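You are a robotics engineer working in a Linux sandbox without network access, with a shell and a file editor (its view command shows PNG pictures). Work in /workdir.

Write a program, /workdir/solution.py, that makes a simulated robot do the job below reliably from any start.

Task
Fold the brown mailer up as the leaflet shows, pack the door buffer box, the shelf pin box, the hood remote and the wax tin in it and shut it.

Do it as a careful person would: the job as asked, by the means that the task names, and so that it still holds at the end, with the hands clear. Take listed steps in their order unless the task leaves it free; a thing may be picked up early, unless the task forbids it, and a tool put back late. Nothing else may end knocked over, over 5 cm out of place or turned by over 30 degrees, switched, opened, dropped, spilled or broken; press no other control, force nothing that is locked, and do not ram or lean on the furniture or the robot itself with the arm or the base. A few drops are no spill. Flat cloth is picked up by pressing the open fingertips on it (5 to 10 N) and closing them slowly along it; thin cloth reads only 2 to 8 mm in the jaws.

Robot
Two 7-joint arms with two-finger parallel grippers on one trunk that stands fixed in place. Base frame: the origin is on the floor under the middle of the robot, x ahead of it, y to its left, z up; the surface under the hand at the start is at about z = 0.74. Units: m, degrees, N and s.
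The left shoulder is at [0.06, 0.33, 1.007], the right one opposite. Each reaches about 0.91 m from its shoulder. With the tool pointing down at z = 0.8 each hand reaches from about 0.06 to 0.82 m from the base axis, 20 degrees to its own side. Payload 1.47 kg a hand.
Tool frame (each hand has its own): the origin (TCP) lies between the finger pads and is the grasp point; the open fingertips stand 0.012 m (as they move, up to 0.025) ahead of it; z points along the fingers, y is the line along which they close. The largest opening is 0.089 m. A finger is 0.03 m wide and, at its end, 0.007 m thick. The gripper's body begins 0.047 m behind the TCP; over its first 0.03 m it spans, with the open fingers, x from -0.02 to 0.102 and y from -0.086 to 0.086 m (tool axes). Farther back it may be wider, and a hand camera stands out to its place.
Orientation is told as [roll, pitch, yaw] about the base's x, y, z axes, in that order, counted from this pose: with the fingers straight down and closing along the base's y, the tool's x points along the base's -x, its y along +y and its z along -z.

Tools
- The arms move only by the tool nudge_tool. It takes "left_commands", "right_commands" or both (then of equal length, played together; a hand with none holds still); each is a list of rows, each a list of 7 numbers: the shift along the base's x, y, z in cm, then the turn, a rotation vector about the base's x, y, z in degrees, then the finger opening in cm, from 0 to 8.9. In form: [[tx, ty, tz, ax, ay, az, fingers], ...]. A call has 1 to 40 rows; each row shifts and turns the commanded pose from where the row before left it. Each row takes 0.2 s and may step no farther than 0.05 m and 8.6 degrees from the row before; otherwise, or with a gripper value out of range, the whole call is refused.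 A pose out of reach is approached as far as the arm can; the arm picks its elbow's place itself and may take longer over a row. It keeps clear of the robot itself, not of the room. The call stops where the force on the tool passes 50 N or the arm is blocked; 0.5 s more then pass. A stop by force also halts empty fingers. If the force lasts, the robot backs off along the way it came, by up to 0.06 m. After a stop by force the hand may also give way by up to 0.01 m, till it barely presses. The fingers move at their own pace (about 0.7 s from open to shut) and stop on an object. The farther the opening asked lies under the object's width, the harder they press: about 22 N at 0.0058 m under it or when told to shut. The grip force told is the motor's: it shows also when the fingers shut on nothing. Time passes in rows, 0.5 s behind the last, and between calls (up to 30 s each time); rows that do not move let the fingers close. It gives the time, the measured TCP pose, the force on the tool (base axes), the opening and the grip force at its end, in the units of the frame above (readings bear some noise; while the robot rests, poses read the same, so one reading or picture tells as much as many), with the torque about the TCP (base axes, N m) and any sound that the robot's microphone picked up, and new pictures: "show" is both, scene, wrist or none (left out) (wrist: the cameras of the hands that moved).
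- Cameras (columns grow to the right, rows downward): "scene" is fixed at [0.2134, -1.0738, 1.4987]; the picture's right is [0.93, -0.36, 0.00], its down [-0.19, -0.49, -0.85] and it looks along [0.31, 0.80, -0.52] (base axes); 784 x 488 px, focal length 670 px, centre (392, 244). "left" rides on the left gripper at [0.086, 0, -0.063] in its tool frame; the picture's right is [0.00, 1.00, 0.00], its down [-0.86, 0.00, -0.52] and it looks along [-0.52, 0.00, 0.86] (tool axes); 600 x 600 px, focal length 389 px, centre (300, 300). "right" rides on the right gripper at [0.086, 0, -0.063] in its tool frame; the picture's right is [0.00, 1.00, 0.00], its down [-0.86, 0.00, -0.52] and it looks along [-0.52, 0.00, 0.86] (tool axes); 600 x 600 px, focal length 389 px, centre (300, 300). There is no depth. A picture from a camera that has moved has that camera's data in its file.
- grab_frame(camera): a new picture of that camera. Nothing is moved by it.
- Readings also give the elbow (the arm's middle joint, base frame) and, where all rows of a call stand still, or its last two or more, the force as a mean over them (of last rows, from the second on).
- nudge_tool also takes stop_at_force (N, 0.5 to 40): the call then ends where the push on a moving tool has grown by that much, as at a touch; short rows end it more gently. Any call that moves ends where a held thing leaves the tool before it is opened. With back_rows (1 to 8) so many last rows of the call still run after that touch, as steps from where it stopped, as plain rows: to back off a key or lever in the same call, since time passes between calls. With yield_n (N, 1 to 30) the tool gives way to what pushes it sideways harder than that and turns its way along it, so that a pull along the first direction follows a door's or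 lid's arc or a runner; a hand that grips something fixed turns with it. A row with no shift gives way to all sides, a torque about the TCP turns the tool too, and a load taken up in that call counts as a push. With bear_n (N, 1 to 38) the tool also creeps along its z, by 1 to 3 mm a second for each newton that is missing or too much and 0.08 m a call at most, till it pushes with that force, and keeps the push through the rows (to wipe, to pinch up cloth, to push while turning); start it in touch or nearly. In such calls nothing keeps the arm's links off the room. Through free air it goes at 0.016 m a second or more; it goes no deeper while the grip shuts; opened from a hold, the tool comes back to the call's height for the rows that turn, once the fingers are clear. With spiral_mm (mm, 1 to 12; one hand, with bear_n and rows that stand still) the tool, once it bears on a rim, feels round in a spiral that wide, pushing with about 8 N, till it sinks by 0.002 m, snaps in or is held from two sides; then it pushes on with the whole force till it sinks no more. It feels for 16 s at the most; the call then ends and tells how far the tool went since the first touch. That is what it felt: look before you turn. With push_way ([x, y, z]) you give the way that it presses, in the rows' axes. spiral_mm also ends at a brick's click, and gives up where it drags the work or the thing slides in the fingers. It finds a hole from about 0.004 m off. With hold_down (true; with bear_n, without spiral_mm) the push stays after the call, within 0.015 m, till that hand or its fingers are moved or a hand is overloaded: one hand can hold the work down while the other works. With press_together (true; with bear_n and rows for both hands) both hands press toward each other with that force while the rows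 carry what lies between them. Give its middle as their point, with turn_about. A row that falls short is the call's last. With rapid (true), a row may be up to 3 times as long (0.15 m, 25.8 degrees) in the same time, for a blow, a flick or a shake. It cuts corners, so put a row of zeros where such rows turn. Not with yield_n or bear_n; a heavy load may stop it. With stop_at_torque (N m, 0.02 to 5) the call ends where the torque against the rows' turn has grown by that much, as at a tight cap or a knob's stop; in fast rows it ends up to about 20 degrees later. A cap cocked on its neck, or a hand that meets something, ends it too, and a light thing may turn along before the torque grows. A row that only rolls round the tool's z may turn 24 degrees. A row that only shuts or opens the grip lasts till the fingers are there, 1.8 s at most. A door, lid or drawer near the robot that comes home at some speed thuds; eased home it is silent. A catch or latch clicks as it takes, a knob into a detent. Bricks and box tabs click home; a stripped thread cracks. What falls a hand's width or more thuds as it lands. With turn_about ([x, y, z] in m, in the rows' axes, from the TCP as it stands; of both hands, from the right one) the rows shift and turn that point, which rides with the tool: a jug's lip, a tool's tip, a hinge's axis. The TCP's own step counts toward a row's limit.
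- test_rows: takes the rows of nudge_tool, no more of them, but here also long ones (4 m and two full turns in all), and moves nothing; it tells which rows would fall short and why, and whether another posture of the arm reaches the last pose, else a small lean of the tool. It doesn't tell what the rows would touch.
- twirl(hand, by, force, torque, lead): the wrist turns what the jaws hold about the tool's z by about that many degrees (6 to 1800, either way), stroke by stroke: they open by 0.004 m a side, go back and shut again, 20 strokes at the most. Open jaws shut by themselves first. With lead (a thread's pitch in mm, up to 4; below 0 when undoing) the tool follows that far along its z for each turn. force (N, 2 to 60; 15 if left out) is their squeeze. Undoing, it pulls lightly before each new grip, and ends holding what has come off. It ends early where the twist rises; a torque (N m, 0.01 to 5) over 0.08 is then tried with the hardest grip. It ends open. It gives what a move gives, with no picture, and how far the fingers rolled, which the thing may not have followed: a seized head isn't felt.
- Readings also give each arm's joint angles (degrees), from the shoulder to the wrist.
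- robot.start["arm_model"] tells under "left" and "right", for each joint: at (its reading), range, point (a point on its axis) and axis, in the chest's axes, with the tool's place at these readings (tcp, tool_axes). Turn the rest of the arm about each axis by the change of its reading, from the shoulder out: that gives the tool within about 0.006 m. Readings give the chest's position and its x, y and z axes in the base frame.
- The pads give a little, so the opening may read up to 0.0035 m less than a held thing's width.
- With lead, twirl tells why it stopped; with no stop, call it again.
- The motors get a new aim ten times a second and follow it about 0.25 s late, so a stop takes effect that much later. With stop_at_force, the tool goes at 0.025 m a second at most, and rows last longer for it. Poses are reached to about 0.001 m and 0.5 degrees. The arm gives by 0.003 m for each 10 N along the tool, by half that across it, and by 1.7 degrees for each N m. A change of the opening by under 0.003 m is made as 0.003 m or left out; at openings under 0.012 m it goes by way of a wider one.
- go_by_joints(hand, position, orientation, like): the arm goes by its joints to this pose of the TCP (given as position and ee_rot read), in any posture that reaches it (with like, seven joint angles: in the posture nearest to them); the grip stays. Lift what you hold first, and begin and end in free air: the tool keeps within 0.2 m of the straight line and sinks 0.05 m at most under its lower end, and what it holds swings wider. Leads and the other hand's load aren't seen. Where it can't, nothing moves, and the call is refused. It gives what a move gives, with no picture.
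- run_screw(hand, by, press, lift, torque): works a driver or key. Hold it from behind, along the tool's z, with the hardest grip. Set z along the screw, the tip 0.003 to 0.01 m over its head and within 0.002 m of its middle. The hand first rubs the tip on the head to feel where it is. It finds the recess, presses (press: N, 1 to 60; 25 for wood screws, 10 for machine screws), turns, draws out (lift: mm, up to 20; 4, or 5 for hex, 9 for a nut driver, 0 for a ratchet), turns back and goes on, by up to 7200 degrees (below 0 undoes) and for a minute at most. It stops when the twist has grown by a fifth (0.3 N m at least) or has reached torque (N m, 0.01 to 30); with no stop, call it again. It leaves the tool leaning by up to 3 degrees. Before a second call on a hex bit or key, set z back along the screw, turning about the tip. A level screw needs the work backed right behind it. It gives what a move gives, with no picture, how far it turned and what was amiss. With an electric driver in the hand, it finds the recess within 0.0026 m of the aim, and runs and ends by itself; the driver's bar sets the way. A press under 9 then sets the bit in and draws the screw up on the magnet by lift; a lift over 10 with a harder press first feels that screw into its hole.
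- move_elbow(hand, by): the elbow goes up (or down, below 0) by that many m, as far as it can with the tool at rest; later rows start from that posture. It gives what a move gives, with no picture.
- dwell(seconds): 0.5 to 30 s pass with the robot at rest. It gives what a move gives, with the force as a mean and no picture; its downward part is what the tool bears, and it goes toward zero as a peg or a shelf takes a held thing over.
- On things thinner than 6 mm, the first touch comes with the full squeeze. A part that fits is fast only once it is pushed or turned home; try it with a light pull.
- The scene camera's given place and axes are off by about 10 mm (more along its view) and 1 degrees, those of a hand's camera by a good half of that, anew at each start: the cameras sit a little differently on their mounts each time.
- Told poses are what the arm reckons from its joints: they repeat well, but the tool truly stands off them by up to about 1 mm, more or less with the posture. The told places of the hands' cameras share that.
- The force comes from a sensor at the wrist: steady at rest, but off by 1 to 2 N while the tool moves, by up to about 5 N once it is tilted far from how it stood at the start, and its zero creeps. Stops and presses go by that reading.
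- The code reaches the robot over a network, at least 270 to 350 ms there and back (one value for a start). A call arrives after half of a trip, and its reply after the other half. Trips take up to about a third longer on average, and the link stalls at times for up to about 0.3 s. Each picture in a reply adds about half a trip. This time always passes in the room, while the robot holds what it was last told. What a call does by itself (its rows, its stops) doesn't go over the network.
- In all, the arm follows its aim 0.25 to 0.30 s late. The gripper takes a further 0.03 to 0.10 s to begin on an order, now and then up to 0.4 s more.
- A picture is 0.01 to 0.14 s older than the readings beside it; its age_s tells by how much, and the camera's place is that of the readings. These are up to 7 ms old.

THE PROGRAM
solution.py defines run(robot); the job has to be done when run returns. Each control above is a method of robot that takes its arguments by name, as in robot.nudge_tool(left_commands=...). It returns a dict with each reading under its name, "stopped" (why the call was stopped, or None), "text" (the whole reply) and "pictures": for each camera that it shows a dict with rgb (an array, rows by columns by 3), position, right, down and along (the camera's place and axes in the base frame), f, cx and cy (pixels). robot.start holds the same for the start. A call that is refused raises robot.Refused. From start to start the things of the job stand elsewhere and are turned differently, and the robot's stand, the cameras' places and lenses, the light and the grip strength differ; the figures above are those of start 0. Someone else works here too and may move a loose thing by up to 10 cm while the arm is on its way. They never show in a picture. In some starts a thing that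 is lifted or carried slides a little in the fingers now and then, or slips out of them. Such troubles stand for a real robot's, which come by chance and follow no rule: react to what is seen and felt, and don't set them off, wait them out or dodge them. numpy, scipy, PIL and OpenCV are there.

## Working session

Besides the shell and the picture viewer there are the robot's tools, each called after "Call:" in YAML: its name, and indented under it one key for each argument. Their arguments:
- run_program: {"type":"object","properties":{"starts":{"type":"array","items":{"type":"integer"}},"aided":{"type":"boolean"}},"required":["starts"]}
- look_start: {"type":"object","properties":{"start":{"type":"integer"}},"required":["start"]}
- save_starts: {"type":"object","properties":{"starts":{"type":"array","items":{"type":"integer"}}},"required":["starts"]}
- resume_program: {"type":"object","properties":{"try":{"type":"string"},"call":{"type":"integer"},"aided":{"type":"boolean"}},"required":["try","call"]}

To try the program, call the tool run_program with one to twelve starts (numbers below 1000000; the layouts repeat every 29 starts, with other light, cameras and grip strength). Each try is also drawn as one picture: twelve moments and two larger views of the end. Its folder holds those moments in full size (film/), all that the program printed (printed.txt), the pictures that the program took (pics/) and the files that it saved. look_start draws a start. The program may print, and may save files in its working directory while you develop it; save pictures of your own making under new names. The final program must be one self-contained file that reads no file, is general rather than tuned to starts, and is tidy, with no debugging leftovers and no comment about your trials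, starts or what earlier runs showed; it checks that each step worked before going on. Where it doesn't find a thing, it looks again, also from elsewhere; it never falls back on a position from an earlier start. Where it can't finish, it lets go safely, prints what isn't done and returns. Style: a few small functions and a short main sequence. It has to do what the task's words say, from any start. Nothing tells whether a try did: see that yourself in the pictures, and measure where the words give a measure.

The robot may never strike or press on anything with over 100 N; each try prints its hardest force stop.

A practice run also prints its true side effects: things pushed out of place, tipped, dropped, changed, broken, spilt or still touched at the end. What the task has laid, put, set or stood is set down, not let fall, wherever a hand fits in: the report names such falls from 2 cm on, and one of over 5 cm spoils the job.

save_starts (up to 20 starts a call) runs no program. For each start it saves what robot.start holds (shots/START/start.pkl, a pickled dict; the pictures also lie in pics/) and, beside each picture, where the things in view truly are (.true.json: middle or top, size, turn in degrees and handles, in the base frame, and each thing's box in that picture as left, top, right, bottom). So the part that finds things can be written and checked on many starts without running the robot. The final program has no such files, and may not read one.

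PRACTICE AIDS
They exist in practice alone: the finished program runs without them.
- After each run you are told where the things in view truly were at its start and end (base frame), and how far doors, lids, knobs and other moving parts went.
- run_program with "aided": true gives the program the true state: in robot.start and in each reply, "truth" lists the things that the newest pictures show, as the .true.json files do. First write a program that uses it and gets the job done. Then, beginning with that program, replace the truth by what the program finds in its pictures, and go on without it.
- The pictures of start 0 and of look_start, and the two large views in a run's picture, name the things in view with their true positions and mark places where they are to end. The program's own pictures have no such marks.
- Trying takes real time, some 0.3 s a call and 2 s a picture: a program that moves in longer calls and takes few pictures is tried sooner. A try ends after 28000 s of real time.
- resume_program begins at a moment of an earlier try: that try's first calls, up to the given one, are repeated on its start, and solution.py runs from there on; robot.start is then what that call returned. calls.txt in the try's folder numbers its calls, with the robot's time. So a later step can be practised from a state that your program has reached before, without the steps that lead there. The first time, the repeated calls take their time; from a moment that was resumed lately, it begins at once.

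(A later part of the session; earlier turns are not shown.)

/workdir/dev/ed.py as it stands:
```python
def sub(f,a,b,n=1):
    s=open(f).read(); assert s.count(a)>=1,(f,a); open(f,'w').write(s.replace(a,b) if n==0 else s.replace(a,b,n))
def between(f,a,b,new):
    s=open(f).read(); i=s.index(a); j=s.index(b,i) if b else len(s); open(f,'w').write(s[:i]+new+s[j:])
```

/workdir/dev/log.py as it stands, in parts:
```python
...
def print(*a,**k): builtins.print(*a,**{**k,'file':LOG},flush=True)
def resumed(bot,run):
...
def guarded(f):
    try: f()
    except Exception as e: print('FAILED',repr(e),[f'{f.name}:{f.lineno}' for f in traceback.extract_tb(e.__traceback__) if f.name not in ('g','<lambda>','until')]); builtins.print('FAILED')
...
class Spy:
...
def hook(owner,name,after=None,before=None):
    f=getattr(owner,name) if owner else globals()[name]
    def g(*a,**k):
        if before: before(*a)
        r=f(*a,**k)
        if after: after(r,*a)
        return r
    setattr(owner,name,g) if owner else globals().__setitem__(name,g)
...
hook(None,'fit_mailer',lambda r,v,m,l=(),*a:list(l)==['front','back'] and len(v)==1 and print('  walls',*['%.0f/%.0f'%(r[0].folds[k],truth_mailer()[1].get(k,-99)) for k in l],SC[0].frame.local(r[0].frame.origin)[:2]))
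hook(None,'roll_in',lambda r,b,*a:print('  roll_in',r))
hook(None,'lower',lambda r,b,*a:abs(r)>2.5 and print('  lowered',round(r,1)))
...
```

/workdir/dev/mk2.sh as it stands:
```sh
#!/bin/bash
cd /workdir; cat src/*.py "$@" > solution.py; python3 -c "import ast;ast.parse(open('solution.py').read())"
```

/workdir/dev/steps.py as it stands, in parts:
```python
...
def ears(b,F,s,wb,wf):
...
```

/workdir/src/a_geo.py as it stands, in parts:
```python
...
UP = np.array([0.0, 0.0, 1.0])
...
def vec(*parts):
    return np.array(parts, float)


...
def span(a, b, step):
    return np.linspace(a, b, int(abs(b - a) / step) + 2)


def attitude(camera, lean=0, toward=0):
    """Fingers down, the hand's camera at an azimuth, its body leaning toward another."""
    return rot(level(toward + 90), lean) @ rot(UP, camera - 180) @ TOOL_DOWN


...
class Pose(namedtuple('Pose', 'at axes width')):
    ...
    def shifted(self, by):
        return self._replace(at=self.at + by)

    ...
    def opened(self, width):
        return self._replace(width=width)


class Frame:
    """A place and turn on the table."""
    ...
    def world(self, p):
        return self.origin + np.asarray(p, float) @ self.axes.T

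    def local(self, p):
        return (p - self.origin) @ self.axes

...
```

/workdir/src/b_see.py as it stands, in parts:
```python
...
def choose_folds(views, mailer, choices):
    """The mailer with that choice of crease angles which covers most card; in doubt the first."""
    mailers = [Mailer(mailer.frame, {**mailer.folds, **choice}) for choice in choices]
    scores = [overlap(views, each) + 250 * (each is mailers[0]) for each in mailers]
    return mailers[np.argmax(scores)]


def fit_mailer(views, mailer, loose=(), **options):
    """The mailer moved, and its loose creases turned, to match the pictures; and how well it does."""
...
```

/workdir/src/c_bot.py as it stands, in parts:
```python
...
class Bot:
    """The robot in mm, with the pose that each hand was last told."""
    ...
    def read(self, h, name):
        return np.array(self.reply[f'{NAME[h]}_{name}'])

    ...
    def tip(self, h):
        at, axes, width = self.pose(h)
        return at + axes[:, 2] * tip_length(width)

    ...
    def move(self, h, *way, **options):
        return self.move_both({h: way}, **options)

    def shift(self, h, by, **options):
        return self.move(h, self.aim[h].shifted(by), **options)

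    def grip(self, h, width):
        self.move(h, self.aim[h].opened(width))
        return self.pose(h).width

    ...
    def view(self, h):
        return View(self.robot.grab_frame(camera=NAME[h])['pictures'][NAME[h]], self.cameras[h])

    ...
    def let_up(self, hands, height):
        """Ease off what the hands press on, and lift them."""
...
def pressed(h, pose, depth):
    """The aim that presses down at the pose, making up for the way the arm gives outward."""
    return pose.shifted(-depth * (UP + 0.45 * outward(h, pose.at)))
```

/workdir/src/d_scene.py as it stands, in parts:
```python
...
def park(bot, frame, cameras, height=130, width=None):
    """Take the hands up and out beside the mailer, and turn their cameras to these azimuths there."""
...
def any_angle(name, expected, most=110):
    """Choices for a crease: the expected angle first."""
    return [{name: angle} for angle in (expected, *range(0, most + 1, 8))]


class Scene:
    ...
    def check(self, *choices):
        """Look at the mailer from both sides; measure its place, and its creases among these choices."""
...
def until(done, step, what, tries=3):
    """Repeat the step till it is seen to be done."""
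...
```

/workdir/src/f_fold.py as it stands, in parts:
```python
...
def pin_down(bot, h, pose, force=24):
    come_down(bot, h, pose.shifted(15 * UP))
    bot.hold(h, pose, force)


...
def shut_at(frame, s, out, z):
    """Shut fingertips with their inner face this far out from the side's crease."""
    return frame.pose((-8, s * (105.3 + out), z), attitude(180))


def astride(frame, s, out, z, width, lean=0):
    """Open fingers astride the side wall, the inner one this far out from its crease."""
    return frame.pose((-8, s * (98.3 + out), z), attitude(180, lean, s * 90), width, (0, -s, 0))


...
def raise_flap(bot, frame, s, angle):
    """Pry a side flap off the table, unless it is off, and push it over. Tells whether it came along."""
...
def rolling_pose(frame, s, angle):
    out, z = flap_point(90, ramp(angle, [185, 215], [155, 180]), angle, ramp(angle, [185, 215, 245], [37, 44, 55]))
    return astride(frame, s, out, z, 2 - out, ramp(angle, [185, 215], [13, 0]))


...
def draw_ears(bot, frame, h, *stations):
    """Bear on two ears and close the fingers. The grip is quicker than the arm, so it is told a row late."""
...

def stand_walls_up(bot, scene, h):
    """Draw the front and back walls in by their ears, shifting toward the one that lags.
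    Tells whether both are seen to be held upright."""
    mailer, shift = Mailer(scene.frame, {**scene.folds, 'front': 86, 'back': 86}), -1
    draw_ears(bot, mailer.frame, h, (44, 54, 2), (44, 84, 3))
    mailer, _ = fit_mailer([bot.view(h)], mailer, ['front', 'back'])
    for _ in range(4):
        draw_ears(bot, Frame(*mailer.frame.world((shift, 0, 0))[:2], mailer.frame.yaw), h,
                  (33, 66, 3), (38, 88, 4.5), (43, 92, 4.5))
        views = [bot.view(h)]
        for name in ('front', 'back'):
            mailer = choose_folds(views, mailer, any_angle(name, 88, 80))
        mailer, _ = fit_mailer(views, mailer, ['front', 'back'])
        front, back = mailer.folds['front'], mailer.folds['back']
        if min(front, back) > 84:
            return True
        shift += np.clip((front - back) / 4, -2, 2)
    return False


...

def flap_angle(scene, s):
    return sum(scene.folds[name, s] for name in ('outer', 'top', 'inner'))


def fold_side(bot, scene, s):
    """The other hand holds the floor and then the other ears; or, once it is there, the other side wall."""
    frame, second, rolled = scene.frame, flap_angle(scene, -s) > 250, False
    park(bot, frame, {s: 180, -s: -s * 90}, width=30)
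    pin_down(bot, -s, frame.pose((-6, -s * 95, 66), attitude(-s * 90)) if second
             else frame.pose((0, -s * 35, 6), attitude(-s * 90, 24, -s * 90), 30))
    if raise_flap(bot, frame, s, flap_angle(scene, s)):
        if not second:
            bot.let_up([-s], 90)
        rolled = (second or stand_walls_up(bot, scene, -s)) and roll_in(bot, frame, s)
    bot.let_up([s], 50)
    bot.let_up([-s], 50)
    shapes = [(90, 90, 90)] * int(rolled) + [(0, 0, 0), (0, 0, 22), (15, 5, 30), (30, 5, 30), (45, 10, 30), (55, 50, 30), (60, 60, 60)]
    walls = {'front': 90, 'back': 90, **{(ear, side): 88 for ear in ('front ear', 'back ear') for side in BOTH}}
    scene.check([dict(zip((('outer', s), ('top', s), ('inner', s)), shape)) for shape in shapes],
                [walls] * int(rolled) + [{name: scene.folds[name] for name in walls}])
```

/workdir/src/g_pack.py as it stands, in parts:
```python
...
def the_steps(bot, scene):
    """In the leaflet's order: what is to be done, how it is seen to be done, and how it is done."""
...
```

```bash
cd /workdir; python3 - <<'E'
exec(open('dev/ed.py').read())
f='src/f_fold.py'
between(f,'def stand_walls_up','def flap_angle','''def see_walls(bot, h, mailer):
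    """The mailer as the hand that holds its ears sees it, and the angles of its front and back walls."""
    views = [bot.view(h)]
    for name in ('front', 'back'):
        mailer = choose_folds(views, mailer, any_angle(name, 87, 80))
    mailer, _ = fit_mailer(views, mailer, ['front', 'back'])
    return mailer, mailer.folds['front'], mailer.folds['back']


def stand_walls_up(bot, scene, h):
    """Draw the front and back walls in by their ears, shifting toward one that lags, and ease off one that
    leans in: a side wall only rolls in between upright ones. Tells whether they are seen to be held so."""
    draw_ears(bot, scene.frame, h, (44, 54, 2), (44, 84, 3))
    (mailer, _, _), shift = see_walls(bot, h, scene.mailer), -0.5
    for _ in range(4):
        draw_ears(bot, Frame(*mailer.frame.world((shift, 0, 0))[:2], mailer.frame.yaw), h,
                  (33, 66, 3), (38, 88, 4.5), (43, 92, 4.5))
        for _ in range(3):
            mailer, front, back = see_walls(bot, h, mailer)
            if min(front, back) < 84:
                break
            if max(front, back) < 89:
                return True
            ahead, behind = np.maximum(vec(front, back) - 87, 0) * 0.9
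            eased = bot.aim[h].shifted(mailer.frame.axes @ ((behind - ahead) / 2, 0, (ahead + behind) / 2.4))
            bot.move(h, eased.opened(eased.width + max(ahead + behind, 3)), step=1.5)
        shift += np.clip((front - back) / 4, -2, 2)
    return False


def iron_top(bot, frame, s, rolled_before):
    """Push the flap upright and crease its top over the ears. Tells whether the top came down flat."""
    way = [(75, 30), (40, 42), (3, 57), (-2, 66), (-10, 68)] if rolled_before else [(-2, 79), (-8, 75), (-14, 70)]
    bot.move(s, shut_at(frame, s, 90, 79))
    bot.move(s, *[shut_at(frame, s, *at) for at in (*way, (-16, 66))], step=5)
    bot.move(s, pressed(s, shut_at(frame, s, -19, 66), 11), step=3)
    height = frame.local(bot.tip(s))[2]
    bot.move(s, shut_at(frame, s, -15, 65), step=6)
    return height < 67.5


def roll_in(bot, frame, s):
    """Lead the inner wall down, squeeze it to the outer one, draw its tabs into their slots and press them home.
    Tells whether they clicked."""
    bot.move(s, astride(frame, s, -30, 70, 70), astride(frame, s, -30, 69, 70, 13),
             *[rolling_pose(frame, s, a) for a in span(185, 245, 6)], step=6, turn=4)
    bot.move(s, *[astride(frame, s, out, 14.5, width) for out, width in ((-18, 20), (-12, 14), (-3, 0))], step=3)
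    thickness, squeezing, heard = bot.grip(s, 0), bot.aim[s], ''
    if thickness < 11:
        bot.move(s, pressed(s, squeezing, 10), step=2)
        heard += bot.reply['text']
        bot.move(s, pressed(s, squeezing, 3), step=3)
    bot.grip(s, thickness + 35)
    bot.shift(s, 112 * UP)
    if thickness < 11:
        bot.grip(s, 0)
        bot.move(s, shut_at(frame, s, -10, 80))
        for pose in (shut_at(frame, s, -10, 67), pressed(s, shut_at(frame, s, -10, 66), 21)):
            bot.move(s, pose, step=4)
            heard += bot.reply['text']
    return 'click' in heard


''')
between(f,'def fold_side',None,'''def fold_side(bot, scene, s):
    """The other hand holds the floor and then the other ears; or, once it is there, the other side wall."""
    frame, folds, second = scene.frame, scene.folds, flap_angle(scene, -s) > 250
    rolled_before = folds['inner', s] > 45
    shapes = [(48, 45, 61)] if rolled_before else [(45, 10, 22), (50, 35, 22), (15, 5, 30), (0, 0, 22), (0, 0, 0)]
    walls = {name: folds[name] for name in ('front', 'back')}
    park(bot, frame, {s: 180, -s: -s * 90}, width=30)
    pin_down(bot, -s, frame.pose((-6, -s * 95, 66), attitude(-s * 90)) if second
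             else frame.pose((0, -s * 35, 6), attitude(-s * 90, 24, -s * 90), 30))
    if folds['outer', s] > 30 or raise_flap(bot, frame, s, flap_angle(scene, s)):
        if not second:
            bot.let_up([-s], 90)
        if (second or stand_walls_up(bot, scene, -s)) and iron_top(bot, frame, s, rolled_before):
            shapes = [(48, 45, 61)]
            if roll_in(bot, frame, s):
                shapes = [(90, 90, 90)]
                walls = {'front': 90, 'back': 90, ('front ear', s): 89, ('back ear', s): 89}
    bot.let_up([s], 60)
    bot.let_up([-s], 50)
    scene.check([dict(zip((('outer', s), ('top', s), ('inner', s)), shape)) for shape in shapes], [walls])
''')
sub('dev/log.py',"hook(None,'roll_in',","hook(None,'iron_top',lambda r,b,*a:r or print('  iron failed'))\nhook(None,'roll_in',")
E
grep -n "fold_side" runs/076_start580/log.txt runs/076_start582/log.txt
cat > dev/x.py <<'E'
def run(robot):
    bot=Bot(Spy(robot))
    def f():
        scene=resumed(bot,'076_start580'); scene.check()
        for what,done,action,tries in the_steps(bot,scene):
            if 'rolling' in what: until(done,action,what,2)
    guarded(f)
E
dev/mk2.sh dev/log.py dev/x.py
```

```text
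runs/076_start580/log.txt:16:== 136 fold_side -1 t=346
runs/076_start580/log.txt:21:== 194 fold_side -1 t=504
runs/076_start582/log.txt:21:== 173 fold_side -1 t=411
runs/076_start582/log.txt:26:== 231 fold_side -1 t=580
runs/076_start582/log.txt:32:FAILED Failed('the mailer is not as it should be') ['guarded:1633', 'f:1733', 'do_job:1729', 'fold_side:1339', 'check:799']
```

```bash
cd /workdir; ls; wc -l src/*.py; cat dev/x.py
```

```text
dev
pics
runs
shots
solution.py
src
start0
  225 src/a_geo.py
  319 src/b_see.py
  155 src/c_bot.py
  130 src/d_scene.py
  228 src/e_things.py
  308 src/f_fold.py
  271 src/g_pack.py
 1636 total
def run(robot):
    bot=Bot(Spy(robot))
    def f():
        scene=resumed(bot,'076_start580'); scene.check()
        for what,done,action,tries in the_steps(bot,scene):
            if 'rolling' in what: until(done,action,what,2)
    guarded(f)
```

```bash
cd /workdir; cat src/f_fold.py
```

```text
# ---------------------------------------------------------------- folding the walls

def against(frame, point, side, axes):
    """Shut fingertips beside a point in the card, just touching it from that side."""
    return frame.pose(point + side * (1.5 + 15 * abs(axes[:, 0] @ side) + 7 * abs(axes[:, 1] @ side)), axes)


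def come_down(bot, h, pose, height=110):
    """Go over the pose with the fingertips at this height, and down to it."""
    bot.move(h, pose.at_height(height + 25), pose)


def pin_down(bot, h, pose, force=24):
    come_down(bot, h, pose.shifted(15 * UP))
    bot.hold(h, pose, force)


def on_flap(frame, h):
    return frame.pose((0, h * 203, 6), attitude(h * 90, 12, h * 90), 76)


def front_pose(frame, angle, gap=0):
    """The flank of the shut fingers lifts the front wall by its edge, then their tips push on its face."""
    lean = ramp(angle, [20, 120], [5, 14])
    axes = leaning(-90, [-lean, -ramp(angle, [40, 120], [0, 12])])
    crease, along, below = vec(-59 - gap, -48, 1.5), vec(-cos(angle), 0, sin(angle)), vec(-sin(angle), 0, -cos(angle))
    if angle >= 90 - lean:
        return against(frame, crease + ramp(angle, [78, 130], [49, 46]) * along, below, axes)
    edge = crease + 62 * along + 1.5 * below + (ramp(angle, [0, 4, 20, 45], [0, 1, 1, 0]), 0, 0)
    return frame.pose(edge + axes[:, 2] * ramp(angle, [0, 60], [10, 13]) - 7 * vec(cos(lean), 0, sin(lean)), axes)


def fold_front(bot, scene):
    frame, start = scene.frame, max(scene.folds['front'] - 3, 0)
    park(bot, frame, {LEFT: 0, RIGHT: -90}, width=0)
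    pin_down(bot, LEFT, frame.pose((28, -22, 3), attitude(0, 40, 80)))
    first = front_pose(frame, start, 10)
    bot.move(RIGHT, first.shifted(frame.axes @ (0, -80, 0)).at_height(110), first.at_height(90), first)
    bot.move(RIGHT, *[front_pose(frame, a) for a in span(start, 143, 3)], step=4)
    bot.move(RIGHT, *[front_pose(frame, a, 5) for a in span(135, 70, 10)])
    bot.shift(RIGHT, frame.axes @ (-20, -60, 60))
    bot.let_up([LEFT], 60)
    scene.check(any_angle('front', 68))


def pry(bot, frame, h, edge, crease, normal, axes, force, last):
    """Lift a flat panel by the friction of one pad on its cut edge. Tells whether it came along."""
    def pad(angle, bite, low):
        return frame.pose(crease + rot(axis, angle) @ (edge - crease - bite * normal) + low * UP, axes, 60, normal)

    def push(angle):
        return rot(axis, -angle) @ frame.axes.T @ (bot.force(h) - idle)

    axis = np.cross(edge - crease, UP)
    come_down(bot, h, pad(0, -7, 25), 100)
    idle = bot.force(h)
    low, bite = max(bot.touch(h, pad(0, -7, 0)) - 2, -4.5), 2
    bot.move(h, pad(0, -7, low))
    for _ in range(6):
        low -= push(0)[2] < 2.5
        bot.move(h, pad(0, bite, low), step=1.5)
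        missing = force - push(0) @ (normal - 0.6 * UP)
        if missing < 1:
            break
        bite += np.clip(0.8 * missing, 2, 5)
    for angle in range(7, last + 1, 7):
        bite += 0.7 * (angle < 30)
        bot.move(h, *[pad(a, bite, ramp(a, [0, 20], [low, 0.5]))
                      for a in span(angle - 7, angle, 200 / np.linalg.norm(axis))[1:]])
        felt = push(angle) @ normal
        if felt < 1.5:
            break
        bite += np.clip(0.7 * (force - felt), -2, 3)
    bot.move(h, pad(angle - 4, -10, 0), step=6)
    return felt >= 1.5


def back_pose(frame, angle, gap=None):
    """One open finger behind the right wing leads the lid and the back wall over."""
    axes = leaning(-90, [ramp(angle, [15, 35], [8, 0]), -ramp(angle, [60, 130], [20, 8])])
    gap = -ramp(angle, [8, 12, 30, 45], [0, 3, 3, 0]) if gap is None else gap
    u, z, _ = 167 * level(angle) - ramp(angle, [8, 25], [17, 22]) * level(max(angle, 90))
    return frame.pose((59 + u + gap, -120, 1.5 + z), axes, 76, (1, 0, 0))


def lift_back(bot, scene):
    """Pry the lid off the table by its wing, and push it up as far as the holding hand allows."""
    frame, start = scene.frame, scene.folds['back'] - 2
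    park(bot, frame, {LEFT: 90, RIGHT: -108}, width=56)
    pin_down(bot, LEFT, frame.pose((-8, 50, 6), attitude(90, 12, 90), 56))
    if start > 4 or pry(bot, frame, RIGHT, vec(221, -117, 0), vec(59, -117, 0), level(-18),
                        leaning(-108, 6 * level(-18) + 18 * level(-108)), 6, 49):
        start = start if start > 4 else 8
        bot.move(RIGHT, *[back_pose(frame, a, 10) for a in span(start + 27, start, 14)])
        bot.move(RIGHT, back_pose(frame, start, -2), step=6)
        bot.move(RIGHT, *[back_pose(frame, a) for a in span(start + 2, 82, 2)])
        bot.move(RIGHT, *[back_pose(frame, a) for a in span(75, 30, 8)], step=25)
    bot.shift(RIGHT, frame.axes @ (5, -30, 70))
    bot.let_up([LEFT], 60)
    lying = [{**each, 'floor': 0} for each in any_angle('back', 33)]
    tipped_onto_lid = [{'back': angle, 'floor': angle} for angle in (10, 16, 22)]
    scene.check(lying + tipped_onto_lid, [{'lid': 1}])


def fold_back(bot, scene):
    frame, start = scene.frame, scene.folds['back']
    park(bot, frame, {LEFT: 90, RIGHT: -90}, width=76)
    pin_down(bot, LEFT, on_flap(frame, LEFT))
    first = back_pose(frame, start - 3, 8)
    bot.move(RIGHT, first.shifted(frame.axes @ (0, -60, 70)), first.shifted(50 * UP), first)
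    bot.move(RIGHT, *[back_pose(frame, a) for a in span(start, 149, 5)])
    bot.move(RIGHT, *[back_pose(frame, a) for a in span(140, 60, 8)], step=25)
    bot.shift(RIGHT, frame.axes @ (0, -100, 0))
    bot.let_up([LEFT], 60)
    scene.check(any_angle('back', 69), [{'floor': 0}])


def back_ear_pose(frame, s, wall, angle, gap=0):
    """The hand lies low beside the ear, under the wing, and stands up as it comes in."""
    angles, tilt = [20, 45, 70, 90, 115, 140, 165], rot((0, 1, 0), 90 - wall)
    axes = attitude(s * ramp(angle, angles, [0, 30, 60, 85, 90, 90, 90]), ramp(angle, angles, [45, 42, 36, 24, 16, 16, 22]),
                    s * ramp(angle, angles, [90, 112, 120, 125, 150, 180, 180]))
    behind = level(s * angle)
    point = tilt @ (40 * level(s * (angle + 90)) + ramp(angle, [-15, 20, 70], [32, 22, 14]) * UP)
    return against(frame, point + (59, s * 95, 1.5) + gap * behind, tilt @ behind, axes)


def front_ear_pose(frame, s, wall, angle, gap=0):
    """The upright hand turns with the ear, whose wall first stands up under the push and then leans back."""
    wall = ramp(angle, [0, 25, 70, 100], [wall, 88, 88, 62])
    point = rot((0, 1, 0), wall - 90) @ (ramp(angle, [40, 80, 125, 150], [38, 34, 34, 38]) * level(s * (90 - angle))
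                                         + ramp(angle, [80, 100], [56, 18]) * UP)
    u, v, _ = point + (-59, s * 95, 0) + (16.5 + gap) * level(s * (180 - angle))
    return frame.pose((u, v, 25), attitude(-s * angle))


def fold_ears(bot, scene, s):
    frame, folds = scene.frame, scene.folds
    park(bot, frame, {s: 0, -s: -s * 90}, width=0)
    pin_down(bot, -s, on_flap(frame, -s))
    if folds['back ear', s] < 65:
        pose, start = partial(back_ear_pose, frame, s, folds['back']), folds['back ear', s] - 15
        outside = pose(start, 8).shifted(frame.axes @ (10, s * 70, 60))
        bot.move(s, outside.at_height(110), outside, pose(start, 8))
        bot.move(s, *map(pose, [*span(start, 162, 5), *span(150, 70, 8)]))
        bot.shift(s, frame.axes @ (0, s * 40, 60))
    if folds['front ear', s] < 65:
        pose, start = partial(front_ear_pose, frame, s, folds['front']), folds['front ear', s]
        bot.move(s, bot.aim[s].at_height(110), pose(start, 14).at_height(110), pose(start, 14))
        bot.move(s, *map(pose, [*span(start, 162, 5), *span(150, 70, 8)]))
        bot.shift(s, frame.axes @ (0, s * 20, 90))
    bot.let_up([-s], 60)
    scene.check(any_angle('front', folds['front']), any_angle('back', folds['back']),
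                any_angle(('back ear', s), 82), any_angle(('front ear', s), 82))
    if np.linalg.norm(scene.frame.origin - frame.origin) > 10:  # it slid, and a half-folded ear hardly shows
        scene.folds.update({(ear, s): min(scene.folds[ear, s], 20) for ear in ('back ear', 'front ear')})


# ---------------------------------------------------------------- rolling the side walls in

def flap_point(outer, top, inner, along):
    """How far out from the side's crease, and how high, a point on the inner wall's back lies."""
    return (63.1 * level(outer) + 6.7 * level(top) + along * level(inner) + 1.5 * level(inner - 90))[:2] + (0, 1.5)


def shut_at(frame, s, out, z):
    """Shut fingertips with their inner face this far out from the side's crease."""
    return frame.pose((-8, s * (105.3 + out), z), attitude(180))


def astride(frame, s, out, z, width, lean=0):
    """Open fingers astride the side wall, the inner one this far out from its crease."""
    return frame.pose((-8, s * (98.3 + out), z), attitude(180, lean, s * 90), width, (0, -s, 0))


def raising_pose(frame, s, angle, shut, gap=0):
    """The outer finger's pad, or the shut fingers, wedge the flap up by its end and then push on its back."""
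    outer = ramp(angle, [22, 67, 94, 136], [0, 14, 45, 92])
    out, z = flap_point(outer, outer + ramp(angle, [22, 67], [0, 10]), angle, 60.4) - 16.4 * level(max(angle, 77))[:2]
    out += gap + 7 * shut - ramp(angle, [20, 28, 70, 100], [5, 8, 8, 0])
    return frame.pose((-5, s * (98.3 + out), z), attitude(180, 13, s * 90),
                      0 if shut else ramp(angle, [40, 80], [60, 26]), (0, s, 0))


def raise_flap(bot, frame, s, angle):
    """Pry a side flap off the table, unless it is off, and push it over. Tells whether it came along."""
    out, up = level(s * 90), angle > 45
    if angle < 15 and not pry(bot, frame, s, 228.5 * out, 165.5 * out, out, attitude(180, 6, s * 90), 7.5, 63):
        return False
    start = min(angle, 85) if up else 20
    first = raising_pose(frame, s, start, up, 28 if up else 17)
    bot.move(s, first.at_height(bot.aim[s].at[2] - TABLE), first)
    bot.move(s, *[raising_pose(frame, s, a, up) for a in span(start, 136, 4)], step=8)
    bot.move(s, *[astride(frame, s, out, 122, bot.aim[s].width) for out in (20, 105)], shut_at(frame, s, 90, 79), step=20)
    return True


def rolling_pose(frame, s, angle):
    out, z = flap_point(90, ramp(angle, [185, 215], [155, 180]), angle, ramp(angle, [185, 215, 245], [37, 44, 55]))
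    return astride(frame, s, out, z, 2 - out, ramp(angle, [185, 215], [13, 0]))


def drawing_pose(frame, h, depth, wall, press):
    """Open fingertips on the bevels of two ears, this far from their walls, which stand at this angle."""
    u, z, _ = rot(UP, wall) @ (73.9 - 0.53 * depth, depth, 0)
    tips = (0, h * ramp(wall, [60, 90], [100, 92]), z + 1.5)
    return pressed(h, frame.pose(tips, attitude(h * 90), min(104 + 2 * u, OPEN)), press)


def draw_ears(bot, frame, h, *stations):
    """Bear on two ears and close the fingers. The grip is quicker than the arm, so it is told a row late."""
    top = drawing_pose(frame, h, *stations[0][:2], 0)
    way = [drawing_pose(frame, h, *each) for a, b in zip(stations, stations[1:])
           for each in np.linspace(a, b, int(np.abs(np.subtract(a, b)).sum() / 2))]
    bot.move(h, bot.aim[h].shifted(25 * UP), top.shifted(20 * UP))
    bot.touch(h, top)
    bot.move(h, way[0], *[pose.opened(before.width) for before, pose in zip(way, way[1:])], way[-1])


def see_walls(bot, h, mailer):
    """The mailer as the hand that holds its ears sees it, and the angles of its front and back walls."""
    views = [bot.view(h)]
    for name in ('front', 'back'):
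        mailer = choose_folds(views, mailer, any_angle(name, 87, 80))
    mailer, _ = fit_mailer(views, mailer, ['front', 'back'])
    return mailer, mailer.folds['front'], mailer.folds['back']


def stand_walls_up(bot, scene, h):
    """Draw the front and back walls in by their ears, shifting toward one that lags, and ease off one that
    leans in: a side wall only rolls in between upright ones. Tells whether they are seen to be held so."""
    draw_ears(bot, scene.frame, h, (44, 54, 2), (44, 84, 3))
    (mailer, _, _), shift = see_walls(bot, h, scene.mailer), -0.5
    for _ in range(4):
        draw_ears(bot, Frame(*mailer.frame.world((shift, 0, 0))[:2], mailer.frame.yaw), h,
                  (33, 66, 3), (38, 88, 4.5), (43, 92, 4.5))
        for _ in range(3):
            mailer, front, back = see_walls(bot, h, mailer)
            if min(front, back) < 84:
                break
            if max(front, back) < 89:
                return True
            ahead, behind = np.maximum(vec(front, back) - 87, 0) * 0.9
            eased = bot.aim[h].shifted(mailer.frame.axes @ ((behind - ahead) / 2, 0, (ahead + behind) / 2.4))
            bot.move(h, eased.opened(eased.width + max(ahead + behind, 3)), step=1.5)
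        shift += np.clip((front - back) / 4, -2, 2)
    return False


def iron_top(bot, frame, s, rolled_before):
    """Push the flap upright and crease its top over the ears. Tells whether the top came down flat."""
    way = [(75, 30), (40, 42), (3, 57), (-2, 66), (-10, 68)] if rolled_before else [(-2, 79), (-8, 75), (-14, 70)]
    bot.move(s, shut_at(frame, s, 90, 79))
    bot.move(s, *[shut_at(frame, s, *at) for at in (*way, (-16, 66))], step=5)
    bot.move(s, pressed(s, shut_at(frame, s, -19, 66), 11), step=3)
    height = frame.local(bot.tip(s))[2]
    bot.move(s, shut_at(frame, s, -15, 65), step=6)
    return height < 67.5


def roll_in(bot, frame, s):
    """Lead the inner wall down, squeeze it to the outer one, draw its tabs into their slots and press them home.
    Tells whether they clicked."""
    bot.move(s, astride(frame, s, -30, 70, 70), astride(frame, s, -30, 69, 70, 13),
             *[rolling_pose(frame, s, a) for a in span(185, 245, 6)], step=6, turn=4)
    bot.move(s, *[astride(frame, s, out, 14.5, width) for out, width in ((-18, 20), (-12, 14), (-3, 0))], step=3)
    thickness, squeezing, heard = bot.grip(s, 0), bot.aim[s], ''
    if thickness < 11:
        bot.move(s, pressed(s, squeezing, 10), step=2)
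        heard += bot.reply['text']
        bot.move(s, pressed(s, squeezing, 3), step=3)
    bot.grip(s, thickness + 35)
    bot.shift(s, 112 * UP)
    if thickness < 11:
        bot.grip(s, 0)
        bot.move(s, shut_at(frame, s, -10, 80))
        for pose in (shut_at(frame, s, -10, 67), pressed(s, shut_at(frame, s, -10, 66), 21)):
            bot.move(s, pose, step=4)
            heard += bot.reply['text']
    return 'click' in heard


def flap_angle(scene, s):
    return sum(scene.folds[name, s] for name in ('outer', 'top', 'inner'))


def fold_side(bot, scene, s):
    """The other hand holds the floor and then the other ears; or, once it is there, the other side wall."""
    frame, folds, second = scene.frame, scene.folds, flap_angle(scene, -s) > 250
    rolled_before = folds['inner', s] > 45
    shapes = [(48, 45, 61)] if rolled_before else [(45, 10, 22), (50, 35, 22), (15, 5, 30), (0, 0, 22), (0, 0, 0)]
    walls = {name: folds[name] for name in ('front', 'back')}
    park(bot, frame, {s: 180, -s: -s * 90}, width=30)
    pin_down(bot, -s, frame.pose((-6, -s * 95, 66), attitude(-s * 90)) if second
             else frame.pose((0, -s * 35, 6), attitude(-s * 90, 24, -s * 90), 30))
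    if folds['outer', s] > 30 or raise_flap(bot, frame, s, flap_angle(scene, s)):
        if not second:
            bot.let_up([-s], 90)
        if (second or stand_walls_up(bot, scene, -s)) and iron_top(bot, frame, s, rolled_before):
            shapes = [(48, 45, 61)]
            if roll_in(bot, frame, s):
                shapes = [(90, 90, 90)]
                walls = {'front': 90, 'back': 90, ('front ear', s): 89, ('back ear', s): 89}
    bot.let_up([s], 60)
    bot.let_up([-s], 50)
    scene.check([dict(zip((('outer', s), ('top', s), ('inner', s)), shape)) for shape in shapes], [walls])
```

Call:
resume_program:
  try: "076_start580"
  call: 136
  aided: true

```text
start 580: the program ran to its end; ended at 616 s after 118 calls; force stops 0; side effects: none; picture: runs/077_start580/film.png
truly, at the start (base frame, m): brown mailer middle [0.529, -0.102, 0.741], turned -99.0 degrees; door buffer box middle [0.627, -0.422, 0.748], turned -73.0 degrees; brown mailer inside top [0.533, -0.103, 0.743], turned -99.0 degrees; shelf pin box middle [0.659, 0.282, 0.749], turned 52.0 degrees; hood remote middle [0.654, -0.322, 0.748], turned 106.0 degrees; wax tin middle [0.744, 0.078, 0.749], turned 146.0 degrees; brown mailer right front ear middle [0.421, -0.207, 0.741], turned to -0.0 degrees (shut 90.0, open 0.0); brown mailer right outer wall middle [0.507, -0.231, 0.741], turned to -0.0 degrees (shut 90.0, open 0.0); brown mailer right wall top middle [0.502, -0.265, 0.741], turned to 0.0 degrees (shut 90.0, open 0.0); brown mailer right inner wall middle [0.496, -0.299, 0.741], turned to 0.0 degrees (shut 90.0, open 0.0); brown mailer front wall middle [0.44, -0.088, 0.741], turned to 0.0 degrees (shut 90.0, open 0.0); brown mailer right back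 ear middle [0.597, -0.237, 0.741], turned to 0.0 degrees (shut 90.0, open 0.0); brown mailer back wall middle [0.618, -0.117, 0.741], turned to -0.0 degrees (shut 90.0, open 0.0); brown mailer left front ear middle [0.461, 0.032, 0.741], turned to -0.0 degrees (shut 90.0, open 0.0); brown mailer left outer wall middle [0.55, 0.026, 0.741], turned to -0.0 degrees (shut 90.0, open 0.0); brown mailer right lid wing middle [0.688, -0.241, 0.741], turned to 0.0 degrees (shut 90.0, open 0.0)
truly, at the end (base frame, m): brown mailer middle [0.488, -0.062, 0.741], turned -90.0 degrees; door buffer box middle [0.627, -0.422, 0.748], turned -73.0 degrees; brown mailer inside top [0.492, -0.062, 0.743], turned -90.0 degrees; shelf pin box middle [0.659, 0.282, 0.749], turned 52.0 degrees; hood remote middle [0.654, -0.322, 0.748], turned 106.0 degrees; wax tin middle [0.681, 0.136, 0.749], turned 147.0 degrees; brown mailer right lid wing middle [0.547, -0.173, 0.863], turned to 1.3 degrees (shut 90.0, open 0.0); brown mailer left lid wing middle [0.548, 0.048, 0.863], turned to 0.0 degrees (shut 90.0, open 0.0); brown mailer right wall top middle [0.487, -0.157, 0.804], turned to 93.2 degrees (shut 90.0, open 0.0); brown mailer left wall top middle [0.489, 0.033, 0.805], turned to 85.4 degrees (shut 90.0, open 0.0); brown mailer tuck flap middle [0.548, -0.063, 0.947], turned to 0.0 degrees (shut 90.0, open 0.0); brown mailer right outer wall middle [0.487, -0.161, 0.773], turned to 89.6 degrees (shut 90.0, open 0.0); brown mailer left outer wall middle [0.489, 0.036, 0.773], turned to 89.6 degrees (shut 90.0, open 0.0); brown mailer right back ear middle [0.521, -0.157, 0.772], turned to 89.5 degrees (shut 90.0, open 0.0); brown mailer right inner wall middle [0.487, -0.154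, 0.773], turned to 86.1 degrees (shut 90.0, open 0.0); brown mailer left inner wall middle [0.489, 0.029, 0.774], turned to 93.9 degrees (shut 90.0, open 0.0)
truly, parts that move: brown mailer right front ear turns from 90 (shut) to 0 (open) degrees: -0 at the start, -0.8 to 135.3 on the way, 89.5 at the end; brown mailer right outer wall turns from 90 (shut) to 0 (open) degrees: -0 at the start, -0 to 90.4 on the way, 89.6 at the end; brown mailer right wall top turns from 90 (shut) to 0 (open) degrees: 0 at the start, -0.6 to 98.8 on the way, 93.2 at the end; brown mailer right inner wall turns from 90 (shut) to 0 (open) degrees: 0 at the start, 0 to 109.6 on the way, 86.1 at the end; brown mailer front wall turns from 90 (shut) to 0 (open) degrees: 0 at the start, 0 to 134.5 on the way, 91 at the end; brown mailer right back ear turns from 90 (shut) to 0 (open) degrees: 0 at the start, -1.1 to 130.7 on the way, 89.5 at the end; brown mailer back wall turns from 90 (shut) to 0 (open) degrees: -0 at the start, -0 to 88.6 on the way, 88.6 at the end; brown mailer left front ear turns from 90 (shut) to 0 (open) degrees: -0 at the start, -0.8 to 139 on the way, 89.5 at the end
```

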